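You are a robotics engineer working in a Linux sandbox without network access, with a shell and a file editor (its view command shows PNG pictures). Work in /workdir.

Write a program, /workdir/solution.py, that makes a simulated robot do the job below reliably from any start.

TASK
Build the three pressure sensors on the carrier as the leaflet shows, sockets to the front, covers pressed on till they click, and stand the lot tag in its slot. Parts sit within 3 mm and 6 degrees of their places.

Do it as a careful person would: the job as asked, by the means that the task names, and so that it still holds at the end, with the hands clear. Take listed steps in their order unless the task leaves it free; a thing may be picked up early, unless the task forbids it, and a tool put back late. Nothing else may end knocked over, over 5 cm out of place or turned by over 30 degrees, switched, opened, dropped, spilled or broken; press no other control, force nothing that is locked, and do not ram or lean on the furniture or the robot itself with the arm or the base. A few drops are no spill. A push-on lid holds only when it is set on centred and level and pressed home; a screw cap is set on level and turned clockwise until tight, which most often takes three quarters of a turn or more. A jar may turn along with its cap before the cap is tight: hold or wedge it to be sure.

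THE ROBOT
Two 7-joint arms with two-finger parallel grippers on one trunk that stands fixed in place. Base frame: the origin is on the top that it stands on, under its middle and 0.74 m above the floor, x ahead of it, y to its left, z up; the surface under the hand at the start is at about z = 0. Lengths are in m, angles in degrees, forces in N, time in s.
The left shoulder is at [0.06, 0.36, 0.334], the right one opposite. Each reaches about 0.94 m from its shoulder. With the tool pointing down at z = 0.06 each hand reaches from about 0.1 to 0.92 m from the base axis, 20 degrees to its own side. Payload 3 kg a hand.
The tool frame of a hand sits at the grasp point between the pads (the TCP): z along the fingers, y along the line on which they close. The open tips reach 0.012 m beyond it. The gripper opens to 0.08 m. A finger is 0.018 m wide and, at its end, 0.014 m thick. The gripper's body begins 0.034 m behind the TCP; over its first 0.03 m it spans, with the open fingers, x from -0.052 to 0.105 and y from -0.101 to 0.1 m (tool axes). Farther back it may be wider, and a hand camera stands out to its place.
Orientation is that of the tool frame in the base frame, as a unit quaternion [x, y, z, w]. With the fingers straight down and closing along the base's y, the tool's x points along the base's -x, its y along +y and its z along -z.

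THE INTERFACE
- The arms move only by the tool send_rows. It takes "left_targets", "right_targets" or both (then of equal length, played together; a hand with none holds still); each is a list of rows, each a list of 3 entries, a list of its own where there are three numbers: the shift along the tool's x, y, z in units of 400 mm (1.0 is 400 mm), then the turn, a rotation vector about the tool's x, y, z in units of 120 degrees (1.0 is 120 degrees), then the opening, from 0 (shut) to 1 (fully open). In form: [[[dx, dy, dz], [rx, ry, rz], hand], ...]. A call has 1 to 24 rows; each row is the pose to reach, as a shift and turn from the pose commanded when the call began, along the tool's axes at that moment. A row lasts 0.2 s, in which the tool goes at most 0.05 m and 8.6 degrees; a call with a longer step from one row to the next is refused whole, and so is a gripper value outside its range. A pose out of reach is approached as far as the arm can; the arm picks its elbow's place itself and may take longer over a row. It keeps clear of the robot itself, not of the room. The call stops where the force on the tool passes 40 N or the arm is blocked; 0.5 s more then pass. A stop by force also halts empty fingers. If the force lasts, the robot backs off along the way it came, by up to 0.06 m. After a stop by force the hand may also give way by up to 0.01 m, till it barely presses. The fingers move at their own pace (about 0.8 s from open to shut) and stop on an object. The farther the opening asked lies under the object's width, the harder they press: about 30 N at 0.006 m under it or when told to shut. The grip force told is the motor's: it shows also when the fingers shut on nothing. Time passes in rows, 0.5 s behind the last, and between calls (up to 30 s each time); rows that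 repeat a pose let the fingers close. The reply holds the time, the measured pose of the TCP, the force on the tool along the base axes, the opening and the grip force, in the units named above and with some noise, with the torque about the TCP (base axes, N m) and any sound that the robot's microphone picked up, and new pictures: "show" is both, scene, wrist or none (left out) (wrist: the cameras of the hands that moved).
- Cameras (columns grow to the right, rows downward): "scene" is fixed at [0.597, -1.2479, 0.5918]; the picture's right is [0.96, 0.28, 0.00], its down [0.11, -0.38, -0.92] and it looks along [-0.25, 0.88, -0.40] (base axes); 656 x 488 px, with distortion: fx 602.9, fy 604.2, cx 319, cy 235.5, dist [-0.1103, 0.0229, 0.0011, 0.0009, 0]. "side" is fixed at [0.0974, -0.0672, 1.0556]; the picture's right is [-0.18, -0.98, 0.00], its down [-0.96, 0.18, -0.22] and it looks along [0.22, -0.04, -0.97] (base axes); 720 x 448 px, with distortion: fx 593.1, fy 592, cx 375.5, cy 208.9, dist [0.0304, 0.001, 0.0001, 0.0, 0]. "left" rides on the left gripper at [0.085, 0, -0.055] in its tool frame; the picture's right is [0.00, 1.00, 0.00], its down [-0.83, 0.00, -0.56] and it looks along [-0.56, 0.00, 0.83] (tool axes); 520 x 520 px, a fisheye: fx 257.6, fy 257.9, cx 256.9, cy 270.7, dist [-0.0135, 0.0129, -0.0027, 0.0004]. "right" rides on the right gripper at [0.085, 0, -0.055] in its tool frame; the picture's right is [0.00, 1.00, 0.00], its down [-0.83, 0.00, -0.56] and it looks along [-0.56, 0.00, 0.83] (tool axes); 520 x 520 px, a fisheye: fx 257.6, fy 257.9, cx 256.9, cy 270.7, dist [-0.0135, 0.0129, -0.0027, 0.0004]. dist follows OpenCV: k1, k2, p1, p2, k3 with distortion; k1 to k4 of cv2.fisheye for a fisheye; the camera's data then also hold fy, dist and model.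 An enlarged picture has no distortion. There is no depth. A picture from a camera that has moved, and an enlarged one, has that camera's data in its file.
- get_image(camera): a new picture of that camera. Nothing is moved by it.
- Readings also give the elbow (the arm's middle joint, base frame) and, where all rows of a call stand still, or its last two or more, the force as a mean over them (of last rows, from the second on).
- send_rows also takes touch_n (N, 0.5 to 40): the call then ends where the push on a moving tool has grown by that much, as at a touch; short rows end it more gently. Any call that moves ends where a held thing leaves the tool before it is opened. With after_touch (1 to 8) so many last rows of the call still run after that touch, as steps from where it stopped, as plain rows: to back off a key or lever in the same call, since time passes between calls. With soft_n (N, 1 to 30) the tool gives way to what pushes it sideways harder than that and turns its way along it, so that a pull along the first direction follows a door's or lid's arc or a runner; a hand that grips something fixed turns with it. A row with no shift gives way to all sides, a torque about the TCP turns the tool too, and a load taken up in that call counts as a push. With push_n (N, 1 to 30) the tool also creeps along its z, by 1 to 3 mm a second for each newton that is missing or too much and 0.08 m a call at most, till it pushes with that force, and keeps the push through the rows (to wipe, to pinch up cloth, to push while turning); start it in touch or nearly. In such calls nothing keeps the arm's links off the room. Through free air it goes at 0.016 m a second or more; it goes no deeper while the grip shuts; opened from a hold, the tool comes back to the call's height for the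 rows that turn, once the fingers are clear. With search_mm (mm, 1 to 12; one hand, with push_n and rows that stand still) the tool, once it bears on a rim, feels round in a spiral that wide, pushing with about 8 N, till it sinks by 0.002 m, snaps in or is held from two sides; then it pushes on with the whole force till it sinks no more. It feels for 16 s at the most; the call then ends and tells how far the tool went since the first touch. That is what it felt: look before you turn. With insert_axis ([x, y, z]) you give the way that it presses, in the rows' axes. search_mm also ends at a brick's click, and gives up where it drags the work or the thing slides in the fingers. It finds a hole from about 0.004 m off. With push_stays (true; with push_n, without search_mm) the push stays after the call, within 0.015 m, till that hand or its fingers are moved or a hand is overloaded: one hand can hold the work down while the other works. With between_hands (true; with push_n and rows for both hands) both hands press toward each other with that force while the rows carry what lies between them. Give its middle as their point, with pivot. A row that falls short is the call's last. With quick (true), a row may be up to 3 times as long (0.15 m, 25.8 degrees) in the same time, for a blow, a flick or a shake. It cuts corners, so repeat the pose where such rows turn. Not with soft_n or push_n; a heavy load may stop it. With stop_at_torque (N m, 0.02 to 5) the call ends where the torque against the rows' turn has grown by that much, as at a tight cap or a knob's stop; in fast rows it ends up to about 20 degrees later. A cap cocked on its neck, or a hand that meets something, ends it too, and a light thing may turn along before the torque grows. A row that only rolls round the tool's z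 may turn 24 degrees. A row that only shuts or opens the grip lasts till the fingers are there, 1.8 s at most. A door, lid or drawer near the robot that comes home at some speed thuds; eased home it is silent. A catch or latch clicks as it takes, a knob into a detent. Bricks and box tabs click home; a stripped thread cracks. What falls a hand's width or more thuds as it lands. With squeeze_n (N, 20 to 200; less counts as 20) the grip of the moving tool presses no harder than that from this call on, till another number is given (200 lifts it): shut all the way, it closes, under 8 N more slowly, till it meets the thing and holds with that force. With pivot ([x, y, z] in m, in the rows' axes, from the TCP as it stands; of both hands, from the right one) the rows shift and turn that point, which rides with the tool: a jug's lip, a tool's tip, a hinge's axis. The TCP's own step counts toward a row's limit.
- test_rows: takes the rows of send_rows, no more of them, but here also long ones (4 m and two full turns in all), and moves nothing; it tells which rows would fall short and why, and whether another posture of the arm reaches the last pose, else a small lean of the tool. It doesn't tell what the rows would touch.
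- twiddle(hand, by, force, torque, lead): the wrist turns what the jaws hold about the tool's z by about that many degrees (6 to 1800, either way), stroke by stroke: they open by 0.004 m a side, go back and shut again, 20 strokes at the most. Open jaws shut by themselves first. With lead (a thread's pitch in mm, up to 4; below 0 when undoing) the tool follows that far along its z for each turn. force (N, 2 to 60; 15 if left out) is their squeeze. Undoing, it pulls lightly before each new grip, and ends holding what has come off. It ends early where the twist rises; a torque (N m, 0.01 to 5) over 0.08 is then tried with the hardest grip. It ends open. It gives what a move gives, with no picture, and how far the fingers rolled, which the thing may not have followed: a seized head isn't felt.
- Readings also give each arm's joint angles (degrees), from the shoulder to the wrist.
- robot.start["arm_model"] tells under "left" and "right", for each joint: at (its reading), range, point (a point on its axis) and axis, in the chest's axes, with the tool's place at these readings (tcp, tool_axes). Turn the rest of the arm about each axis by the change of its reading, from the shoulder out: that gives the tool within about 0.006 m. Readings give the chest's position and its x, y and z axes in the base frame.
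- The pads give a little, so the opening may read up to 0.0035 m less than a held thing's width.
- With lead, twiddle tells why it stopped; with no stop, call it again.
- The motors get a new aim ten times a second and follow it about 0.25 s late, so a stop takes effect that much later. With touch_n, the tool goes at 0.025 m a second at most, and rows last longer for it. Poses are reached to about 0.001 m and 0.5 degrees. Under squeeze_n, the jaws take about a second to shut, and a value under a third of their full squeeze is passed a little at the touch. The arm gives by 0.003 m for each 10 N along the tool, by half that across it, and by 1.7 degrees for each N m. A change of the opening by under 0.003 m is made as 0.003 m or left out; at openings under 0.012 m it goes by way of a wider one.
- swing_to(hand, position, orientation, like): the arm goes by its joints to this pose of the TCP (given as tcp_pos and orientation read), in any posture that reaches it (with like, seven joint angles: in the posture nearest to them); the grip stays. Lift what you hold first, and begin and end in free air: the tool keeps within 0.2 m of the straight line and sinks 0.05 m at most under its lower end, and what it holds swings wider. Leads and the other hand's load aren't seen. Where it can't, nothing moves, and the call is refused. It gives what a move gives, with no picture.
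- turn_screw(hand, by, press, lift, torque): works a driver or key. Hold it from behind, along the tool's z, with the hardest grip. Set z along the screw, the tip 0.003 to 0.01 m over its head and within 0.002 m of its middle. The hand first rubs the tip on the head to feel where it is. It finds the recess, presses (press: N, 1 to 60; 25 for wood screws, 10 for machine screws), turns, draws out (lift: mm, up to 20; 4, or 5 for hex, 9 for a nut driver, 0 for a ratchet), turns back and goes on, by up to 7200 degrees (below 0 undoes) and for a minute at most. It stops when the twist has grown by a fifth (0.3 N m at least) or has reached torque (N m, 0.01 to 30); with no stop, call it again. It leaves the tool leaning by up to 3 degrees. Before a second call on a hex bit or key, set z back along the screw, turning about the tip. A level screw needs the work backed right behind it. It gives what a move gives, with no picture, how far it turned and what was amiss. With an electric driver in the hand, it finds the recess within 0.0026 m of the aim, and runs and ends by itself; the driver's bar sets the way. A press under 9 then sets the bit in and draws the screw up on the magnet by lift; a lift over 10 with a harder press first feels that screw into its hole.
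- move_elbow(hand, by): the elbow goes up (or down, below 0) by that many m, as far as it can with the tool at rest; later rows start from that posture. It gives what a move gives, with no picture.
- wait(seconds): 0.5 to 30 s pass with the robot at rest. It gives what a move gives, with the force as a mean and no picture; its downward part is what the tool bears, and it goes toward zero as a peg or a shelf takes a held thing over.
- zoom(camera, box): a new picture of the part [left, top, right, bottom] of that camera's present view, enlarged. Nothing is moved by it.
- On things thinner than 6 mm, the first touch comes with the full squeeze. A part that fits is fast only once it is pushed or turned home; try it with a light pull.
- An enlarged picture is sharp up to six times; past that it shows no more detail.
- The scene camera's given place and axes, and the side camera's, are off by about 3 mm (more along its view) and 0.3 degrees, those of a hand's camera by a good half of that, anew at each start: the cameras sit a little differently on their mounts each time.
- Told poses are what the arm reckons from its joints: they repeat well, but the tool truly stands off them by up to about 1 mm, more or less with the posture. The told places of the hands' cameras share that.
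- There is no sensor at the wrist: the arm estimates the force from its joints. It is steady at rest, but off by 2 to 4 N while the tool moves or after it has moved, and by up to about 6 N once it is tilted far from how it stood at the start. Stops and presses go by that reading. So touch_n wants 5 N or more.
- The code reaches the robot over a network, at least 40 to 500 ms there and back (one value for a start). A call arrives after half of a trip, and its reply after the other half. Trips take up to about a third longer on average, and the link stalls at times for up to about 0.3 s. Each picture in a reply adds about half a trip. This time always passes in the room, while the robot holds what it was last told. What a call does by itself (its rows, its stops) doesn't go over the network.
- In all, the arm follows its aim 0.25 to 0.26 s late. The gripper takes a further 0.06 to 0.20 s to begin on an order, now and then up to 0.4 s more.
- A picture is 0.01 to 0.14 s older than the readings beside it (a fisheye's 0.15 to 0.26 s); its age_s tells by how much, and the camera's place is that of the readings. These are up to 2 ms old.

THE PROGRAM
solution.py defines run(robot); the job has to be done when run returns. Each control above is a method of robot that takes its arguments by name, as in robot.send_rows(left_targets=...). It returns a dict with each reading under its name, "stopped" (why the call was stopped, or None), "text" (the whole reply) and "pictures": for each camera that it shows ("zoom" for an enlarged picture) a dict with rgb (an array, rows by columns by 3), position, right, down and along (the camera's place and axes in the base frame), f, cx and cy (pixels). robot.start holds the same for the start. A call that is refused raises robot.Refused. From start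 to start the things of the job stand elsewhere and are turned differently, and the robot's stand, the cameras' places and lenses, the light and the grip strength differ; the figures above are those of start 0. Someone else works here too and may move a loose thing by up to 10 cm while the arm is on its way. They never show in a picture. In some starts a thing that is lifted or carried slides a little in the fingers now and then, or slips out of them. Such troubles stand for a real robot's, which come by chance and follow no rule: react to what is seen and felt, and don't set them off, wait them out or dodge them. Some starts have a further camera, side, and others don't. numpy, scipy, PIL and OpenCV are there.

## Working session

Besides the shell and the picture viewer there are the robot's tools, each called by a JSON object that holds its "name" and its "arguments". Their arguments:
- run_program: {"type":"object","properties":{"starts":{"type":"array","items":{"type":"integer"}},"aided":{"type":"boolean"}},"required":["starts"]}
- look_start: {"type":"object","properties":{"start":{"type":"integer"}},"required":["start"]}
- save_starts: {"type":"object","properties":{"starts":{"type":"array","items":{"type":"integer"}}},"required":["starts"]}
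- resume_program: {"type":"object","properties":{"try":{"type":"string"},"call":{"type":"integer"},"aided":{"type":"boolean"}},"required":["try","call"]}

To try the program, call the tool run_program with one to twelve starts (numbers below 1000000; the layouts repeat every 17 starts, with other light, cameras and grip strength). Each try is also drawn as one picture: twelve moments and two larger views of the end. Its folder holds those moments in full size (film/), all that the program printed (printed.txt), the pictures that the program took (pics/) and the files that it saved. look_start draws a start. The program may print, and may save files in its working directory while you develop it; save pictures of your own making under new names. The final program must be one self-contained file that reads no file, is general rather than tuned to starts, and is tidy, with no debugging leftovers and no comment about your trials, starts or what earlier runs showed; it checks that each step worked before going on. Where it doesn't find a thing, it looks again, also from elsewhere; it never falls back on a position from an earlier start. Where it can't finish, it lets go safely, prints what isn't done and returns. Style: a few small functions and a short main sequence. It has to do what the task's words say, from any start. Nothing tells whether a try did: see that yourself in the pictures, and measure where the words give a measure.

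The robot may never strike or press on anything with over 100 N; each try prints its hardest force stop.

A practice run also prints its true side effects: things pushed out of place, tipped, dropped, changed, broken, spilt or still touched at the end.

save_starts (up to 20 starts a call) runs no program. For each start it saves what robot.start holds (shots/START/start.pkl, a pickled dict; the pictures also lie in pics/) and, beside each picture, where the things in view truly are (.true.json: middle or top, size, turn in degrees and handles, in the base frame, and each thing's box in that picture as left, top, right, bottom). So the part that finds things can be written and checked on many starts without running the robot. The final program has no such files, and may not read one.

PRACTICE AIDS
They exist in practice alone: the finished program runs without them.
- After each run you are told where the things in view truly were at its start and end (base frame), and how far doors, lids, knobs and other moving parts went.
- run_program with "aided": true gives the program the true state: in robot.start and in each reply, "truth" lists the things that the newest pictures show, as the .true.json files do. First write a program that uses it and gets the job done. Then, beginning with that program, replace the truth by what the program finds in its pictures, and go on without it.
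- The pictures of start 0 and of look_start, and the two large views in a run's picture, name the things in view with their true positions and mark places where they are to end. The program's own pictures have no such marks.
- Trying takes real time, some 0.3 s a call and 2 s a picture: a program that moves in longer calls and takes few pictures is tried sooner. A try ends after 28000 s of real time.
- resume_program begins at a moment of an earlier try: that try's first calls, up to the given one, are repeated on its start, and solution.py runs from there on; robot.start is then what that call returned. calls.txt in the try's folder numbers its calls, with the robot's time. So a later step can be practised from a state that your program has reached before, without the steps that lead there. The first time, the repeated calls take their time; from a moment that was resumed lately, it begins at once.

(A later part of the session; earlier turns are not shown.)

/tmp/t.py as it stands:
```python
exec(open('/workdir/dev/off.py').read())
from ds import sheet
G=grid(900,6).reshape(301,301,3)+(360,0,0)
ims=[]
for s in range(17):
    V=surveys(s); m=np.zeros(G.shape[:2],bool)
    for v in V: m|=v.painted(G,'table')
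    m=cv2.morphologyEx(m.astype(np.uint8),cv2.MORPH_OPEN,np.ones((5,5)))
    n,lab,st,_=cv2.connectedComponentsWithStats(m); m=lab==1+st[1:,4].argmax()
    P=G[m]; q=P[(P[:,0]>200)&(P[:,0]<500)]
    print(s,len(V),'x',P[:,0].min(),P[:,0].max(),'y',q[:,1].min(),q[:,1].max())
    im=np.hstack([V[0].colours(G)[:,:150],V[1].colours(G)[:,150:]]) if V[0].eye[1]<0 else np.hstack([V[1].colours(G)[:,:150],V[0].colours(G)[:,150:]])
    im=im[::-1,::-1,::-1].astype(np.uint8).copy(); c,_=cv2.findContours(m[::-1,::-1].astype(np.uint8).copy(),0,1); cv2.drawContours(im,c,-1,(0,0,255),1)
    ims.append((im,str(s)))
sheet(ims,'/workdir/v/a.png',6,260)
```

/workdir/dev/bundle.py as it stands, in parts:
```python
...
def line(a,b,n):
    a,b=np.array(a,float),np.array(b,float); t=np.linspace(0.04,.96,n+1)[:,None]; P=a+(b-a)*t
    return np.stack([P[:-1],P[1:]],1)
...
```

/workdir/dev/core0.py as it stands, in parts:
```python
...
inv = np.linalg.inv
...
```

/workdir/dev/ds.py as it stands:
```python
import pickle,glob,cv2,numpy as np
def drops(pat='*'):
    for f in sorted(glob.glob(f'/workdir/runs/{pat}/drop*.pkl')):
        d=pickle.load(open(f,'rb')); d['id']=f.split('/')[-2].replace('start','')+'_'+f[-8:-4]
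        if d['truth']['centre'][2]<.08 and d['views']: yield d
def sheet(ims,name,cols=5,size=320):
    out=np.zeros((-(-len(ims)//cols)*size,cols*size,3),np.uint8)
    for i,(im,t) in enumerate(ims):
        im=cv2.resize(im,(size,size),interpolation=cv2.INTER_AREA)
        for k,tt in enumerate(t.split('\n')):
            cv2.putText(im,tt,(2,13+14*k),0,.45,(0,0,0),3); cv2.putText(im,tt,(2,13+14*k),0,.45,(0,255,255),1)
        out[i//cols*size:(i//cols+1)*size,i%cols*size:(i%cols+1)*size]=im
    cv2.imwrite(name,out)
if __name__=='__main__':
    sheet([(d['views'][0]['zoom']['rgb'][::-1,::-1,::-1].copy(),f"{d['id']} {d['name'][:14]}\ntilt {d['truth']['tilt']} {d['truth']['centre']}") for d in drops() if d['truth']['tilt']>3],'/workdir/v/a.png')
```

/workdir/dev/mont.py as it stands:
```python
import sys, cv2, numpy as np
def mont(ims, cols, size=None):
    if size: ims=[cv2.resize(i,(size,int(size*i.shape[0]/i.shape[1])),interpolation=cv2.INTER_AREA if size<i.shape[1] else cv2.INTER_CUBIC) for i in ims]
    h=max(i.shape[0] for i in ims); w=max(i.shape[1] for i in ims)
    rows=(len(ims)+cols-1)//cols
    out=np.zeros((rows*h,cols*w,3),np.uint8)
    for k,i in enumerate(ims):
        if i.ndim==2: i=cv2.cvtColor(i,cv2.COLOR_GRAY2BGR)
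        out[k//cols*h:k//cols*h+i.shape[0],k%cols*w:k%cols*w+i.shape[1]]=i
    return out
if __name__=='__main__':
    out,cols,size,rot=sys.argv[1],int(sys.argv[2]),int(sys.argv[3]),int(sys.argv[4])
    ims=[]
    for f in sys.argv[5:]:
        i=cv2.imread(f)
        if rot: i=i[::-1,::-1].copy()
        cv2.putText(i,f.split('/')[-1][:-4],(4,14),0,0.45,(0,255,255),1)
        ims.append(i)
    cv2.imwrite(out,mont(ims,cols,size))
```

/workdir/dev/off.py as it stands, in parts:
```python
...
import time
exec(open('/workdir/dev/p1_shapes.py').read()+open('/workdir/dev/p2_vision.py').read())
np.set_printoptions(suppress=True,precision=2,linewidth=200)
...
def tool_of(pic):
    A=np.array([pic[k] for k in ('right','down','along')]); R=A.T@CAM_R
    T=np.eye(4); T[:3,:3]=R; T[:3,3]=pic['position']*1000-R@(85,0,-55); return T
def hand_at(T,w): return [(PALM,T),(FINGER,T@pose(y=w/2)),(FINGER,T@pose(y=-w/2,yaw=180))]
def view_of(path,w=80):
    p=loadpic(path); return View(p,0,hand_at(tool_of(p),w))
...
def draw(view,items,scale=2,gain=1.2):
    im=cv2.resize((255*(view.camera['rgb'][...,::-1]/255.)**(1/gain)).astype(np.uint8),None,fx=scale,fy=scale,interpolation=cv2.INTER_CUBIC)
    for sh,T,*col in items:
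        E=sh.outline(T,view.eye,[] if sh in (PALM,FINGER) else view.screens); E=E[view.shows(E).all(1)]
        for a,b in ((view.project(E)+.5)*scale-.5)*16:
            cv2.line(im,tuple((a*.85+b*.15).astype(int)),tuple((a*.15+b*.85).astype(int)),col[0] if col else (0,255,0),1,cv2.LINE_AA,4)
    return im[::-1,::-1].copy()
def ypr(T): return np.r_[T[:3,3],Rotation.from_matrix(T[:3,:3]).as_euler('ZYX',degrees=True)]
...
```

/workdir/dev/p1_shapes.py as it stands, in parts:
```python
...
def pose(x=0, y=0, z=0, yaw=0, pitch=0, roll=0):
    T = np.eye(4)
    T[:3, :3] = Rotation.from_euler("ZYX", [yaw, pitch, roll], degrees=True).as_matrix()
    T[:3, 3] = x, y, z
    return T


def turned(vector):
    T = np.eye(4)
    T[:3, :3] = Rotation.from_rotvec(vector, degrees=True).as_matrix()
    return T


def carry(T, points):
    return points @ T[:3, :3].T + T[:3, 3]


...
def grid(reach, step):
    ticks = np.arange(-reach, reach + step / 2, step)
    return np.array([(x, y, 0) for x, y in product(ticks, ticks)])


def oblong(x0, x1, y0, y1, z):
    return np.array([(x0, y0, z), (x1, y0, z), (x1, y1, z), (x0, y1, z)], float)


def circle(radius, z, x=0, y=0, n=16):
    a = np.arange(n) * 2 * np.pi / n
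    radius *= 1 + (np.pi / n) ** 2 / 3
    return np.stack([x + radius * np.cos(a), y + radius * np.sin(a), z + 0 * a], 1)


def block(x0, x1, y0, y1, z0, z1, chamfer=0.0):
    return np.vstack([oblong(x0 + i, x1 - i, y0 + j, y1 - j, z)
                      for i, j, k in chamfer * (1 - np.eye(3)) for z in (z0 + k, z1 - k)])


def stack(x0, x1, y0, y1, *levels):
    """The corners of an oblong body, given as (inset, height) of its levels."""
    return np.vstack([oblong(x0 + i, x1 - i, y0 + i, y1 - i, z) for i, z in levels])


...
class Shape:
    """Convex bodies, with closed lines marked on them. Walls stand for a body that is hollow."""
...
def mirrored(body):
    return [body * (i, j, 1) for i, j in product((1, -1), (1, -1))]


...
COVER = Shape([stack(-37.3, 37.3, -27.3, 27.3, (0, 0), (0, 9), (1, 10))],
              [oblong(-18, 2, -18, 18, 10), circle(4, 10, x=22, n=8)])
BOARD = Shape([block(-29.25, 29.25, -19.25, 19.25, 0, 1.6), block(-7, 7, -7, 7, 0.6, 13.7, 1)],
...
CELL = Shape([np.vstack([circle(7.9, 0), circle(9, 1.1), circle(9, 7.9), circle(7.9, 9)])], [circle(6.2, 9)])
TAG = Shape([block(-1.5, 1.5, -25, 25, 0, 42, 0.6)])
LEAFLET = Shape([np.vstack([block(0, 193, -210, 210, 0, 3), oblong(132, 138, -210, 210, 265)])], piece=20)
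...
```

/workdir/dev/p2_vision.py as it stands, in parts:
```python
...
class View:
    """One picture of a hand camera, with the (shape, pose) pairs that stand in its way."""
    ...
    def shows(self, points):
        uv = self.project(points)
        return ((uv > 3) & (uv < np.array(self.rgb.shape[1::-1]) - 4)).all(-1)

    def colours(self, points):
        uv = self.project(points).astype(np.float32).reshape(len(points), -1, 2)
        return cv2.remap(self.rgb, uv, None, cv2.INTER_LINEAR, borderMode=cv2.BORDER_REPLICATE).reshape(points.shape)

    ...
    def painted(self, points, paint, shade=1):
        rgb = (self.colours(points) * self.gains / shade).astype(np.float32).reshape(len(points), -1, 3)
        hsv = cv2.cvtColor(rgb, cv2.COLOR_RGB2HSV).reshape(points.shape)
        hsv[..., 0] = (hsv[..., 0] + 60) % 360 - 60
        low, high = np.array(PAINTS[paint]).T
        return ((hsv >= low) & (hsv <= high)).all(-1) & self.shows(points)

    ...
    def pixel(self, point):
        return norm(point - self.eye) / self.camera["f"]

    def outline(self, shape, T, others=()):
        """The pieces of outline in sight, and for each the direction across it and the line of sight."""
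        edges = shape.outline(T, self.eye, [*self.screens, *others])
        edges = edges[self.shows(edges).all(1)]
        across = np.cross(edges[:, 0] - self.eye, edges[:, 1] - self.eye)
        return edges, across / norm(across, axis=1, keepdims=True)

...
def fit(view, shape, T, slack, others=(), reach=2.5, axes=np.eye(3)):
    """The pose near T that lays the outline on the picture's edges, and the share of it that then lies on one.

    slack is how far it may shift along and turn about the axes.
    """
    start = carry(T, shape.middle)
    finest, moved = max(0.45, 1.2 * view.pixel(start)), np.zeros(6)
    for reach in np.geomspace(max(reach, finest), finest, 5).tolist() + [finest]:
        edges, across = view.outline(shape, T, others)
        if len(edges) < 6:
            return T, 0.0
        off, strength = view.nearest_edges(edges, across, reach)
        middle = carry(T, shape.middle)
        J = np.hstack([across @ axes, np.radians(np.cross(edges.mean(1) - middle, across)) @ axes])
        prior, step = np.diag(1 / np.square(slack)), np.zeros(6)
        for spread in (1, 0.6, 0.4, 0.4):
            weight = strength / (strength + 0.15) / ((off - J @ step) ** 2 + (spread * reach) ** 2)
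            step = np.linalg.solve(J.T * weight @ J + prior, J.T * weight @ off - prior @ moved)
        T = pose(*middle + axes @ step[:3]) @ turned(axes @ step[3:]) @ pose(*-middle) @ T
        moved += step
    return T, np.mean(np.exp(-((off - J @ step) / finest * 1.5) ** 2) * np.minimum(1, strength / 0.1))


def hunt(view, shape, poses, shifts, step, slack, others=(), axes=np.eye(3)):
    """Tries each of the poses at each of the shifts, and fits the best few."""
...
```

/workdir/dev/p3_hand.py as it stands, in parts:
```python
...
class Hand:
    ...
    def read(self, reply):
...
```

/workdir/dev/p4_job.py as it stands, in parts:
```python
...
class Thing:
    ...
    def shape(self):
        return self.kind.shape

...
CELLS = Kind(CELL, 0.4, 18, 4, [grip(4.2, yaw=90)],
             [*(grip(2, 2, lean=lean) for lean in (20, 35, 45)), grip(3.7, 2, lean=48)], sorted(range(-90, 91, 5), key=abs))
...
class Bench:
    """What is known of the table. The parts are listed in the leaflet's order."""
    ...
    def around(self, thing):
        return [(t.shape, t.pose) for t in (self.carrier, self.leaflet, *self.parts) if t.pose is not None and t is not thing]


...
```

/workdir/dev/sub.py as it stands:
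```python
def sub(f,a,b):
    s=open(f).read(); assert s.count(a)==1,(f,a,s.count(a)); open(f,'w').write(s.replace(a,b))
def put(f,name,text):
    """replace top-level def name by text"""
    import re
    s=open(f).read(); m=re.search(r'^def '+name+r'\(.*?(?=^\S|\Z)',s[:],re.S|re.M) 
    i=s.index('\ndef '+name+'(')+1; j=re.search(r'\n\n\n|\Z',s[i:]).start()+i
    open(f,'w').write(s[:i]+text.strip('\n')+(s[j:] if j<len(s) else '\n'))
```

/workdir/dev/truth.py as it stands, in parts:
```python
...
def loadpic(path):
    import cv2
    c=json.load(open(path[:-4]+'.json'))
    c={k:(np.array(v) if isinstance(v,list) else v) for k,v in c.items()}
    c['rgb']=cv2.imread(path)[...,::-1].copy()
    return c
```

View /workdir/v/a.png

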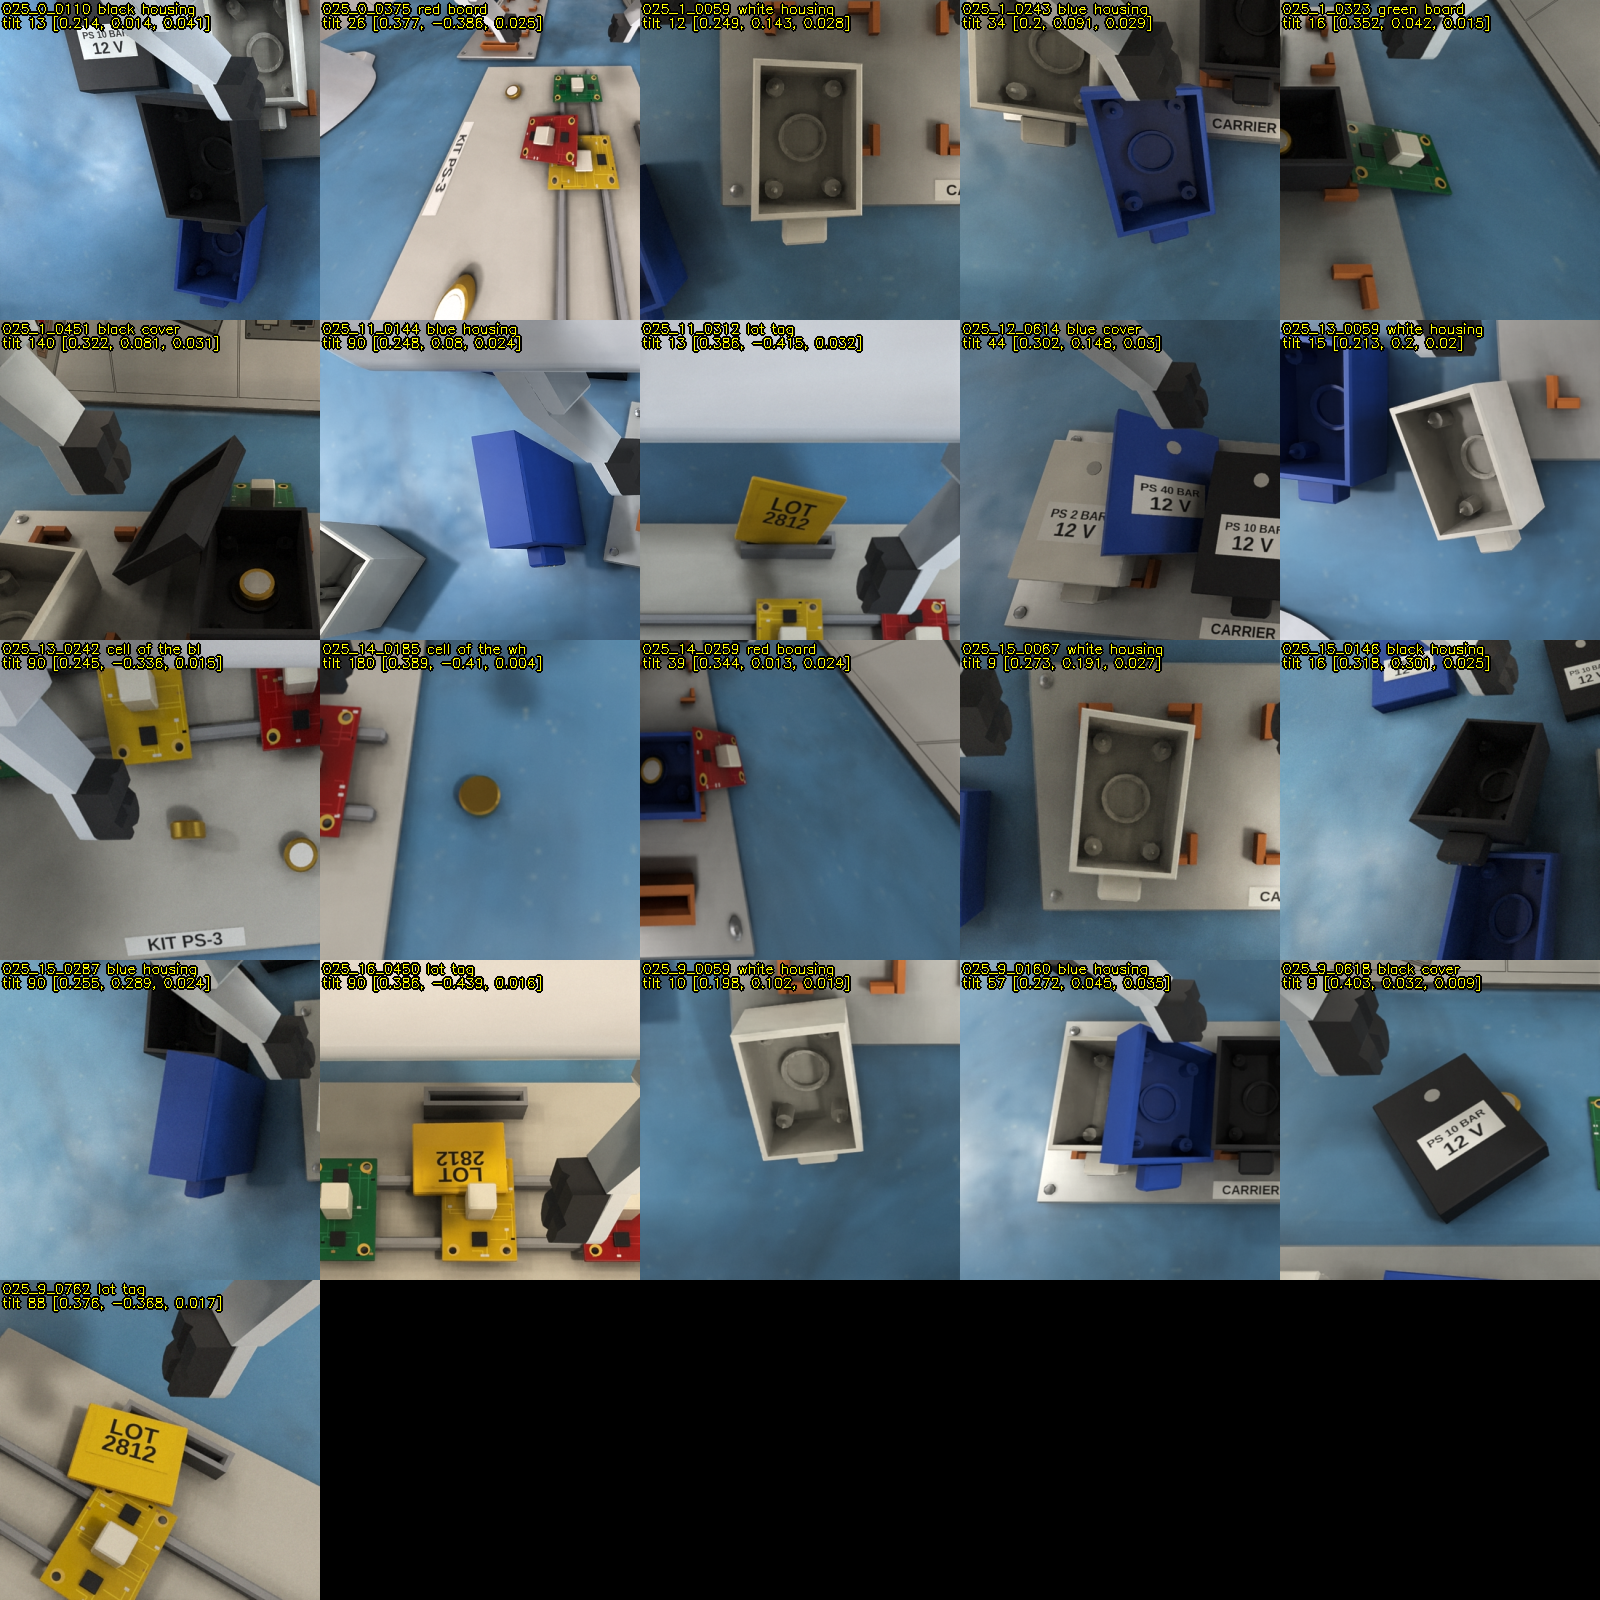

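```bash
cd /workdir; cat >> dev/off.py <<'E'
def surveys(s):
    d=[d for d in sorted(glob.glob(f'/workdir/runs/0*_start{s}')) if d.split('/')[-1][:3] in('021','024','025')][-1]
    return [view_of(f) for f in sorted(glob.glob(d+'/pics/*.png')) if '000_' not in f][:3]
E
rm v/a.png; python3 /tmp/t.py
```

```text
0 3 x 60.0 762.0 y -702.0 480.0
1 3 x 60.0 762.0 y -558.0 636.0
2 3 x 66.0 756.0 y -606.0 582.0
3 3 x 60.0 762.0 y -606.0 582.0
4 3 x 66.0 768.0 y -606.0 582.0
5 3 x 60.0 762.0 y -708.0 480.0
6 3 x 66.0 762.0 y -606.0 582.0
7 3 x 60.0 756.0 y -504.0 684.0
8 3 x 60.0 768.0 y -600.0 588.0
9 3 x 60.0 756.0 y -600.0 582.0
10 3 x 60.0 756.0 y -504.0 678.0
11 3 x 60.0 774.0 y -708.0 480.0
12 3 x 60.0 762.0 y -510.0 684.0
13 3 x 60.0 756.0 y -558.0 630.0
14 3 x 60.0 768.0 y -504.0 690.0
15 3 x 60.0 756.0 y -510.0 684.0
16 3 x 60.0 756.0 y -702.0 480.0
```

View /workdir/v/a.png

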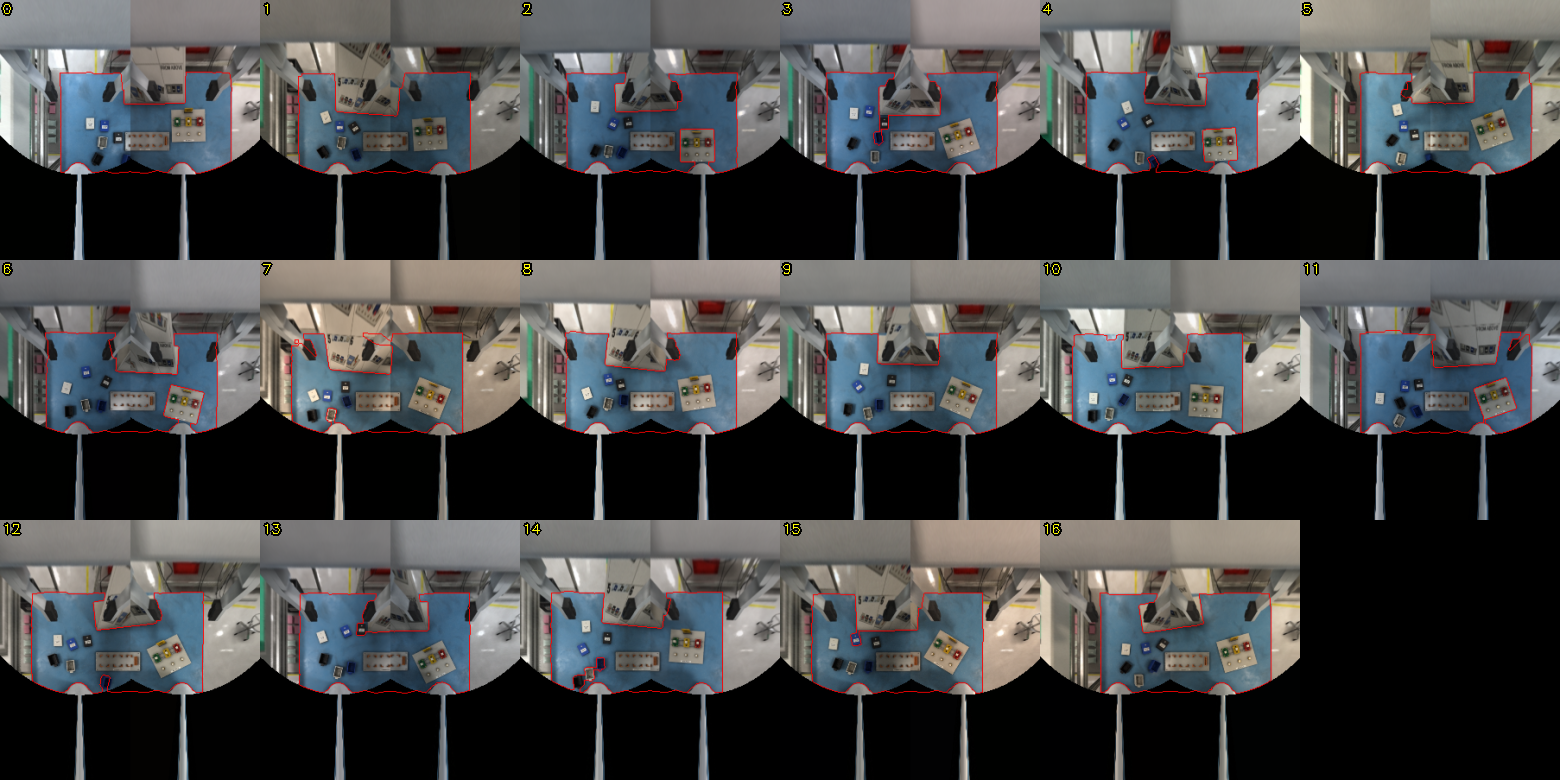

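```bash
cd /workdir; grep -E " c(62|65|72) " runs/025_start11/trace.txt | cut -c1-160; grep -E " c9[67] " runs/021_start2/trace.txt 2>/dev/null| cut -c1-160; grep -B1 -A1 "119 N (" runs/025_start0/log.txt | head -3 | cut -c1-160; grep STOP runs/025_start0/trace.txt | tail -3 | cut -c1-150; python3 dev/mont.py v/a.png 2 800 0 runs/025_start11/pics/000_scene.png $(ls runs/025_start11/film/*.png | sed -n 3p)
```

```text
100s c65 send l [385 482 125   0   3   0] wr 356 elbow [ 94 393 656] side 19 [  2  -8 -25 164 -10  26 -13] [0. 1. 1.] STOP
106s c72 send l [385 482 125   0   3   0] wr 356 elbow [ 95 393 657] side 19 [  2  -8 -25 164 -10  26 -13] [0. 2. 0.] STOP
532s c416  grip white cover [15.   0.  16.5  0.  35.   0. ] tool [164.7 534.8  22.5  -0.2  35.    0. ] 74.6
535s c417     send_rows STOP stopped in row 11 (left hand): the force on the tool passed its limit at 119 N (the readings are from after the stop); the commande
535s c417     extra ['stops so far: 1, the hardest at 119 N']
535s c417 send l [293 480 108  -1  30   0] wr 358 elbow [112 389 655] side 9 [ -5  -4 -17 162 -15  52 -10] [1. 0. 0.] STOP
620s c471 send l [293 480 110  -1  30   0] wr 356 elbow [108 389 655] side 10 [ -5  -5 -17 162 -16  51 -10] [0. 1. 0.] STOP
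688s c515 send r [ 286 -250   43   90   24    0] wr 300 elbow [ 166 -314  639] side -35 [ 11   6  18 167 -52  30 -11] [ 1.  1. -1.] STOP
```

View /workdir/v/a.png

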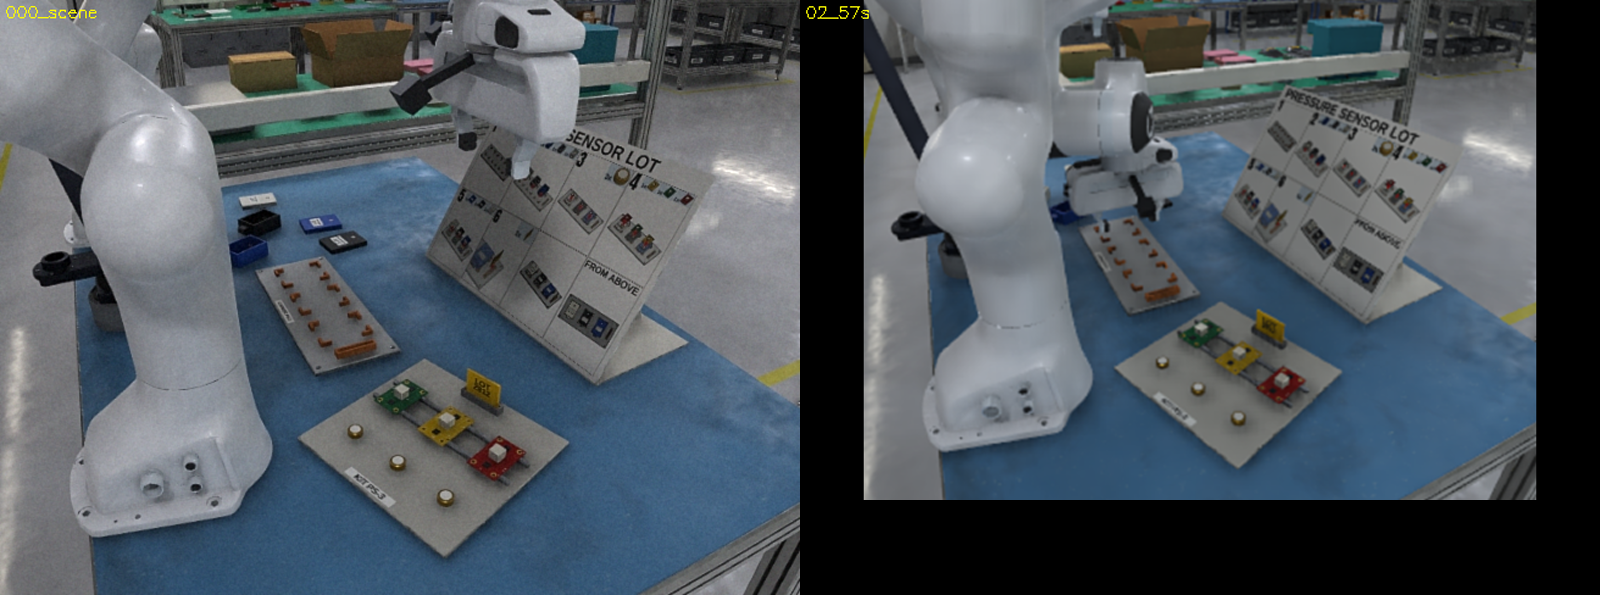

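```bash
cd /workdir; cat > /tmp/t.py <<'E'
exec(open('/workdir/dev/off.py').read())
from ds import *
v=view_of('/workdir/runs/024_start8/pics/414_zoom.png',49.4)
import re
l=[l for l in open('/workdir/runs/024_start8/log.txt') if ' load' in l][-1]; print(l)
tool=tool_of(loadpic('/workdir/runs/024_start8/pics/407_right.png'))
T=pose(285,-154,56,90)
T,q=hunt(v,TAG,[T@pose(pitch=p) for p in(-4,0,4)],grid(6,1),1.5,(5,5,5,5,5,5)); print(ypr(T),q)
y,z=np.meshgrid(np.arange(28,-28,-.1),np.arange(45,-3,-.1))
im=v.colours(carry(T,np.stack([0*y-1.5,y,z],-1)))[...,::-1].astype(np.uint8).copy()
for k in range(0,45,5): cv2.line(im,(0,450-10*k),(20,450-10*k),(0,0,255)); cv2.putText(im,str(k),(22,454-10*k),0,.4,(0,0,255))
for k in range(-25,26,5): cv2.line(im,(280-10*k,460),(280-10*k,480),(0,0,255))
d=[d for d in drops() if d['id']=='025_1_0451'][0]
b=d['views'][0]['zoom']['rgb'][::-1,::-1,::-1]; b=(255*(b/255.)**.5).astype(np.uint8); print(b.shape,d['views'][0]['zoom']['f'])
cv2.imwrite('/workdir/v/a.png',np.hstack([im,cv2.resize(b,(480,480))]))
E
python3 /tmp/t.py
```

```text
535s c371  load [ 12.1   0.4 -38.2   0.9 -14.2  -0.9] 0.73 w 49.4 | est-true [-1.1  2.1 -1. ] yaw 90.0 tilt 3

[ 286.99 -151.18   58.59   89.69    0.43   -3.05] 0.9652870222015366
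(520, 520, 3) 525.6
```

View /workdir/v/a.png

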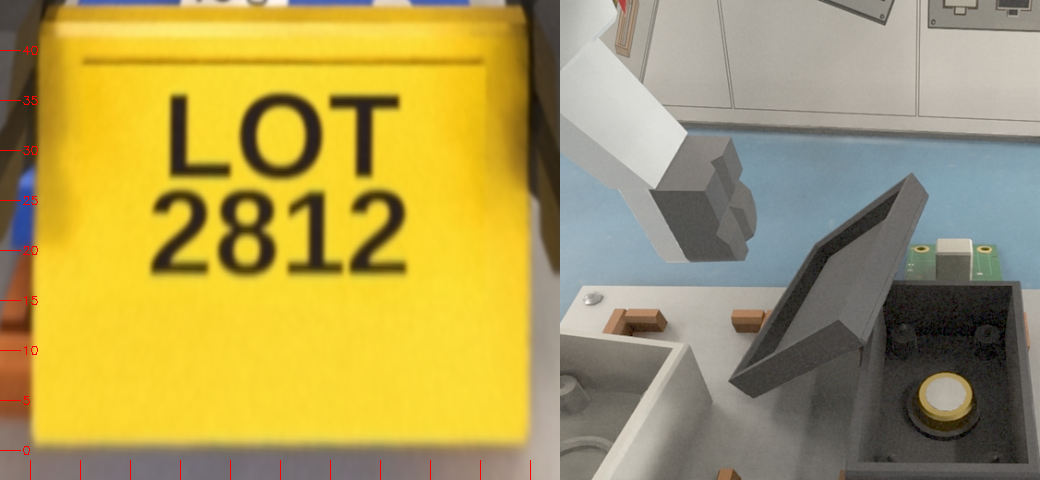

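```bash
cd /workdir/dev; cp p1_shapes.py old/p1_v2.py; cp p2_vision.py old/p2_v2.py; cp p4_job.py old/p4_job_v3.py; python3 - <<'E'
from sub import *
f='p1_shapes.py'
sub(f,'''              [oblong(-18, 2, -18, 18, 10), circle(4, 10, x=22, n=8)])''','''              [oblong(-18, 2, -18, 18, 10), circle(4, 10, x=22, n=8), oblong(-34.6, 34.6, -24.6, 24.6, 0)])''')
sub(f,'''TAG = Shape([block(-1.5, 1.5, -25, 25, 0, 42, 0.6)])''','''TAG = Shape([block(-1.5, 1.5, -25, 25, 0, 42, 0.6)], mirrored(np.array([(1.5, 0, 35.5), (1.5, 11.5, 35.5)])))''')
put('p2_vision.py','hunt','''
def hunt(view, shape, poses, shifts, step, slack, others=(), axes=np.eye(3), spins=(0,), fits=4):
    """Tries the poses at each of the shifts and spins about the line of sight. Gives the fits of the best few."""
    trials = []
    for T in poses:
        edges, across = view.outline(shape, T)
        if len(edges) < 6:
            continue
        middle = carry(T, shape.middle)
        turns = Rotation.from_rotvec(np.outer(spins, unit(middle - view.eye)), degrees=True)
        points, side = (rays @ turns.inv().as_matrix() for rays in (edges.mean(1) - middle, across))
        points, side = middle + points + shifts[:, None, None], side * max(0.7 * step, view.pixel(middle))
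        a, b = view.colours(points + side), view.colours(points - side)
        change = norm(a - b, axis=-1) / ((a + b).mean(-1) / 2 + 25)
        score = (change / (change + 0.4)).mean(-1)
        for k in np.argsort(-score.max(0))[:4]:
            shift = shifts[score[:, k].argmax()]
            trials.append((score[:, k].max(), pose(*shift) @ about(middle, turns[k].as_rotvec(degrees=True)) @ T))
    trials.sort(key=lambda trial: -trial[0])
    return [fit(view, shape, T, slack, others, 1.2 * step, axes) for _, T in trials[:fits]]
''')
sub('p2_vision.py','T = pose(*middle + axes @ step[:3]) @ turned(axes @ step[3:]) @ pose(*-middle) @ T','T = pose(*axes @ step[:3]) @ about(middle, axes @ step[3:]) @ T')
sub(f,'''def carry(T''','''def about(point, vector):
    return pose(*point) @ turned(vector) @ pose(*-point)


def unit(vector):
    return vector / norm(vector)


def carry(T''')
E
cat > t10.py <<'E'
exec(open('/workdir/dev/off.py').read()+'\nclass Hand: pass\nDOWN=pose(pitch=180)\n'+open('/workdir/dev/p4_job.py').read())
from ds import *
def setup(d,k=0,key='zoom'):
    b=Bench('L','R'); all_={t.name:t for t in (b.carrier,b.leaflet,*b.parts)}
    for n,(T,done) in d['bench'].items(): all_[n].pose,all_[n].done=T,done
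    r=d['views'][k]; return b,all_[d['name']],View(r[key],r['tool'][:3,:3]@r['err'],hand_at(r['tool'],r['width']))
def tilt(T): return np.degrees(np.arccos(np.clip(T[2,2],-1,1)))
def centre(sh,T): return carry(T,(sh.corners.min(0)+sh.corners.max(0))/2)
def sphere(n):
    k=np.arange(n)+.5
    return np.degrees(np.stack([np.arccos(1-2*k/n),k*np.pi*(3-5**.5)],1))
def anyhow(view,part,at,bench,N=150,fits=24):
    sh=part.shape; sight=unit(at-view.eye); base=turned(np.degrees(np.arccos(-sight[2]))*unit(np.cross((0,0,1),-sight)))
    poses=[]
    for polar,az in (sphere(N) if part.kind is not CELLS else [(p,0) for p in range(0,181,15)]):
        R=base@pose(pitch=polar)@pose(yaw=az)@pose(*-sh.middle)
        h=6-carry(R,sh.corners)[:,2].min()
        poses.append(pose(*at+sight*(h-at[2])/sight[2])@R)
    step=2 if part.kind is CELLS else 3
    return hunt(view,sh,poses,grid(12,step)@base[:3,:3].T,step,(10,10,10,15,15,15),bench.around(part),spins=range(0,360,10),fits=fits)
def merit(view,part,T,q,bench):
    n=len(view.outline(part.shape,T,bench.around(part))[0])
    return n*(q-.35)
if __name__=='__main__':
    rng=np.random.default_rng(0); ims=[]
    for d in drops():
        t=d['truth']
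        if t['tilt']<3 and len(sys.argv)<2: continue
        b,p,v=setup(d); c=np.array(t['centre'])*1000; t0=time.time()
        F=anyhow(v,p,c+np.r_[rng.uniform(-6,6,2),0],b)
        F=[fit(v,p.shape,T,(10,10,10,15,15,15),b.around(p),2) for T,q in F]
        i=max(range(len(F)),key=lambda i:merit(v,p,*F[i],b)); T,q=F[i]
        print(d['id'],p.name[:14],'tilt',t['tilt'],round(tilt(T)),'err',(centre(p.shape,T)-c).round(1),'q %.2f rank %d t %.1f'%(q,i,time.time()-t0))
        ims.append((draw(v,[(p.shape,T)],1,1.4),f"{d['id']} q{q:.2f}"))
    sheet(ims,'/workdir/v/a.png',6,260)
E
python3 t10.py
```

```text
025_0_0110 black housing tilt 13 50 err [16.4  5.1 14.1] q 0.91 rank 0 t 5.9
025_0_0375 red board tilt 26 153 err [  5.8  -1.4 -10. ] q 0.97 rank 7 t 5.0
025_1_0059 white housing tilt 12 79 err [15.8  2.7 17. ] q 0.88 rank 2 t 6.3
025_1_0243 blue housing tilt 34 108 err [  1.4 -15.8  15.8] q 0.83 rank 2 t 5.5
025_1_0323 green board tilt 16 16 err [-0.4 -1.2  0.1] q 0.72 rank 21 t 5.2
025_1_0451 black cover tilt 140 40 err [13.6  5.6 -9.4] q 0.57 rank 21 t 5.0
025_11_0144 blue housing tilt 90 48 err [  6.9 -33.6  27.1] q 0.71 rank 20 t 5.3
025_11_0312 lot tag tilt 13 85 err [10.1 -0.4 11.2] q 0.95 rank 21 t 3.3
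025_12_0614 blue cover tilt 44 43 err [ 1.  -0.9  0.8] q 0.97 rank 8 t 6.4
025_13_0059 white housing tilt 15 105 err [  9.5 -16.8  15.9] q 0.87 rank 2 t 6.5
025_13_0242 cell of the bl tilt 90 93 err [-1.   1.5 -8. ] q 0.86 rank 17 t 1.5
025_14_0185 cell of the wh tilt 180 160 err [ 2.8  1.9 -6.2] q 0.97 rank 15 t 1.5
025_14_0259 red board tilt 39 40 err [-0.6  0.9  0.7] q 0.79 rank 17 t 5.3
025_15_0067 white housing tilt 9 81 err [-0.6  3.7 20.1] q 0.87 rank 3 t 6.8
025_15_0146 black housing tilt 16 51 err [1.6 8.  9.9] q 0.72 rank 10 t 6.9
025_15_0287 blue housing tilt 90 44 err [ 11.8 -14.4  27.6] q 0.77 rank 0 t 6.6
025_16_0450 lot tag tilt 90 130 err [-32.2  -2.3  29.3] q 0.70 rank 17 t 4.4
025_9_0059 white housing tilt 10 169 err [1.5 0.3 0.4] q 0.92 rank 4 t 7.2
025_9_0160 blue housing tilt 57 110 err [  0.9 -12.4   1.7] q 0.94 rank 12 t 7.1
025_9_0618 black cover tilt 9 9 err [1.1 0.6 0.8] q 0.94 rank 9 t 7.6
025_9_0762 lot tag tilt 88 89 err [ 0.6  1.  -0.1] q 0.75 rank 11 t 4.3
```

View /workdir/v/a.png

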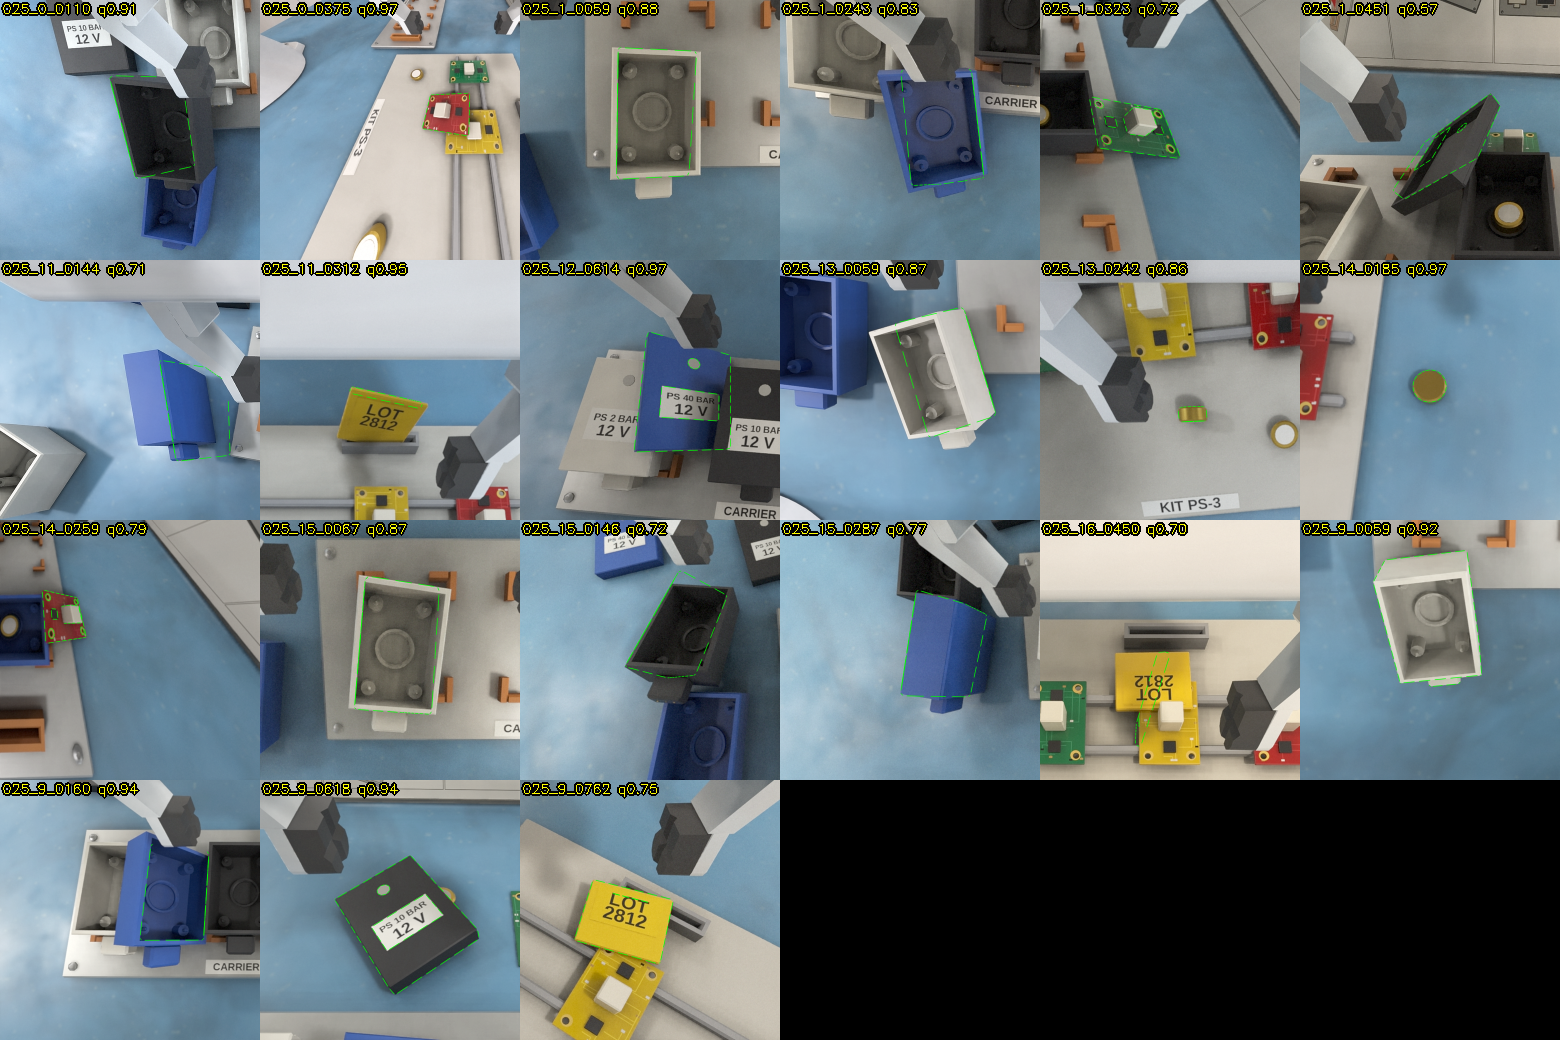

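```bash
cd /workdir/dev; cat > /tmp/t.py <<'E'
__name__='x'; exec(open('/workdir/dev/t10.py').read())
ims=[]
for d in drops():
    if d['truth']['tilt']<3: continue
    b,p,v=setup(d); _,_,w=setup(d,0,'wide'); c=np.array(d['truth']['centre'])*1000
    sight=unit(c-v.eye); base=turned(np.degrees(np.arccos(-sight[2]))*unit(np.cross((0,0,1),-sight)))
    G=(c+grid(60,.5)@base[:3,:3].T).reshape(241,241,3)[::-1,::-1].copy()
    ok=v.shows(G)&w.shows(G)
    print((v.colours(G)[ok].mean(0)/w.colours(G)[ok].mean(0)).round(2),end=' ')
    v.gains=w.gains
    im=(v.colours(G)*v.gains).clip(0,255).astype(np.uint8)[...,::-1].copy(); m=v.painted(G,p.paint,p.kind.shade)
    im[m]=im[m]//2+(127,0,127); ims.append((im,d['id']))
sheet(ims,'/workdir/v/a.png',7,210)
E
python3 /tmp/t.py
```

```text
Traceback (most recent call last):
  File "/tmp/t.py", line 1, in <module>
    __name__='x'; exec(open('/workdir/dev/t10.py').read())
                  ~~~~^^^^^^^^^^^^^^^^^^^^^^^^^^^^^^^^^^^^
  File "<string>", line 1, in <module>
  File "<string>", line 60, in <module>
AttributeError: 'NoneType' object has no attribute '__dict__'. Did you mean: '__dir__'?
```

View /workdir/v/a.png

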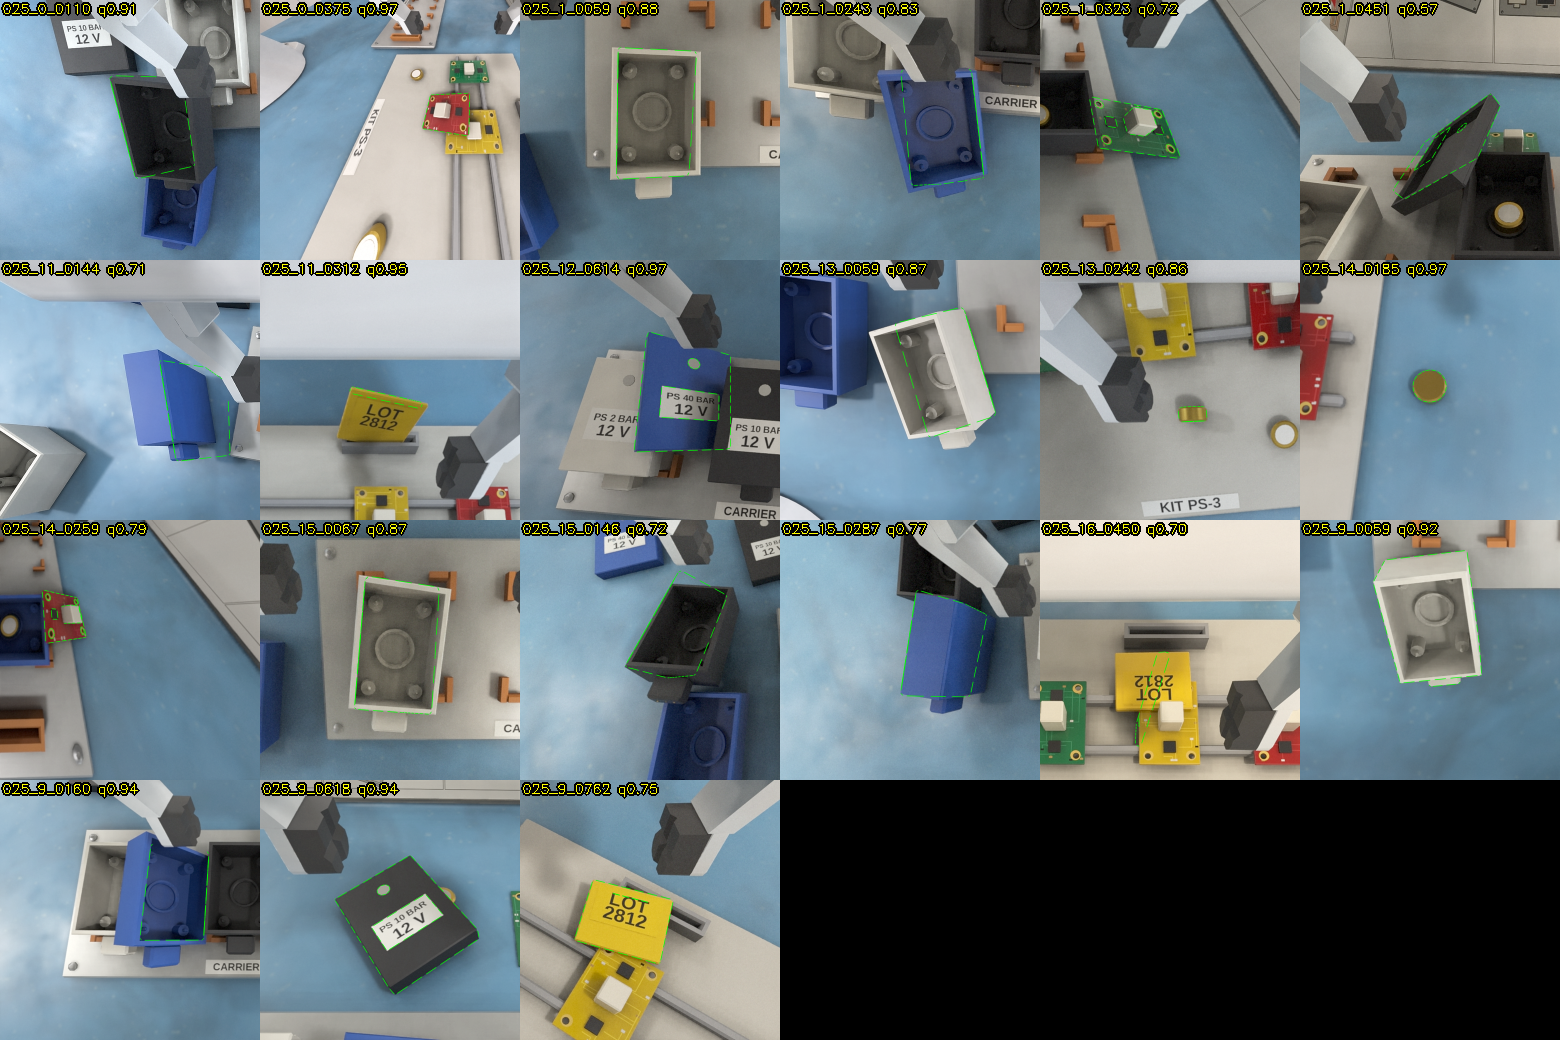

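```bash
cd /workdir/dev; rm ../v/a.png; sed -i "s/^if __name__=='__main__':/if 'LIB' not in globals():/" t10.py; sed -i "s/^__name__='x';/LIB=1;/" /tmp/t.py; python3 /tmp/t.py
```

```text
[1.23 1.22 1.22] [1.37 1.38 1.4 ] [1.27 1.27 1.27] [1.88 1.85 1.83] [1.64 1.61 1.6 ] [1.39 1.4  1.4 ] [1.48 1.47 1.44] [1.53 1.53 1.52] [1.1 1.1 1.1] [1.56 1.56 1.54] [1.24 1.25 1.25] [1.28 1.27 1.26] [1.14 1.14 1.13] [1.77 1.78 1.79] [1.71 1.68 1.66] [1.5  1.48 1.46] [1.24 1.26 1.27] [1.45 1.45 1.45] [1.41 1.41 1.4 ] [1.56 1.55 1.53] [1.24 1.25 1.26] 
```

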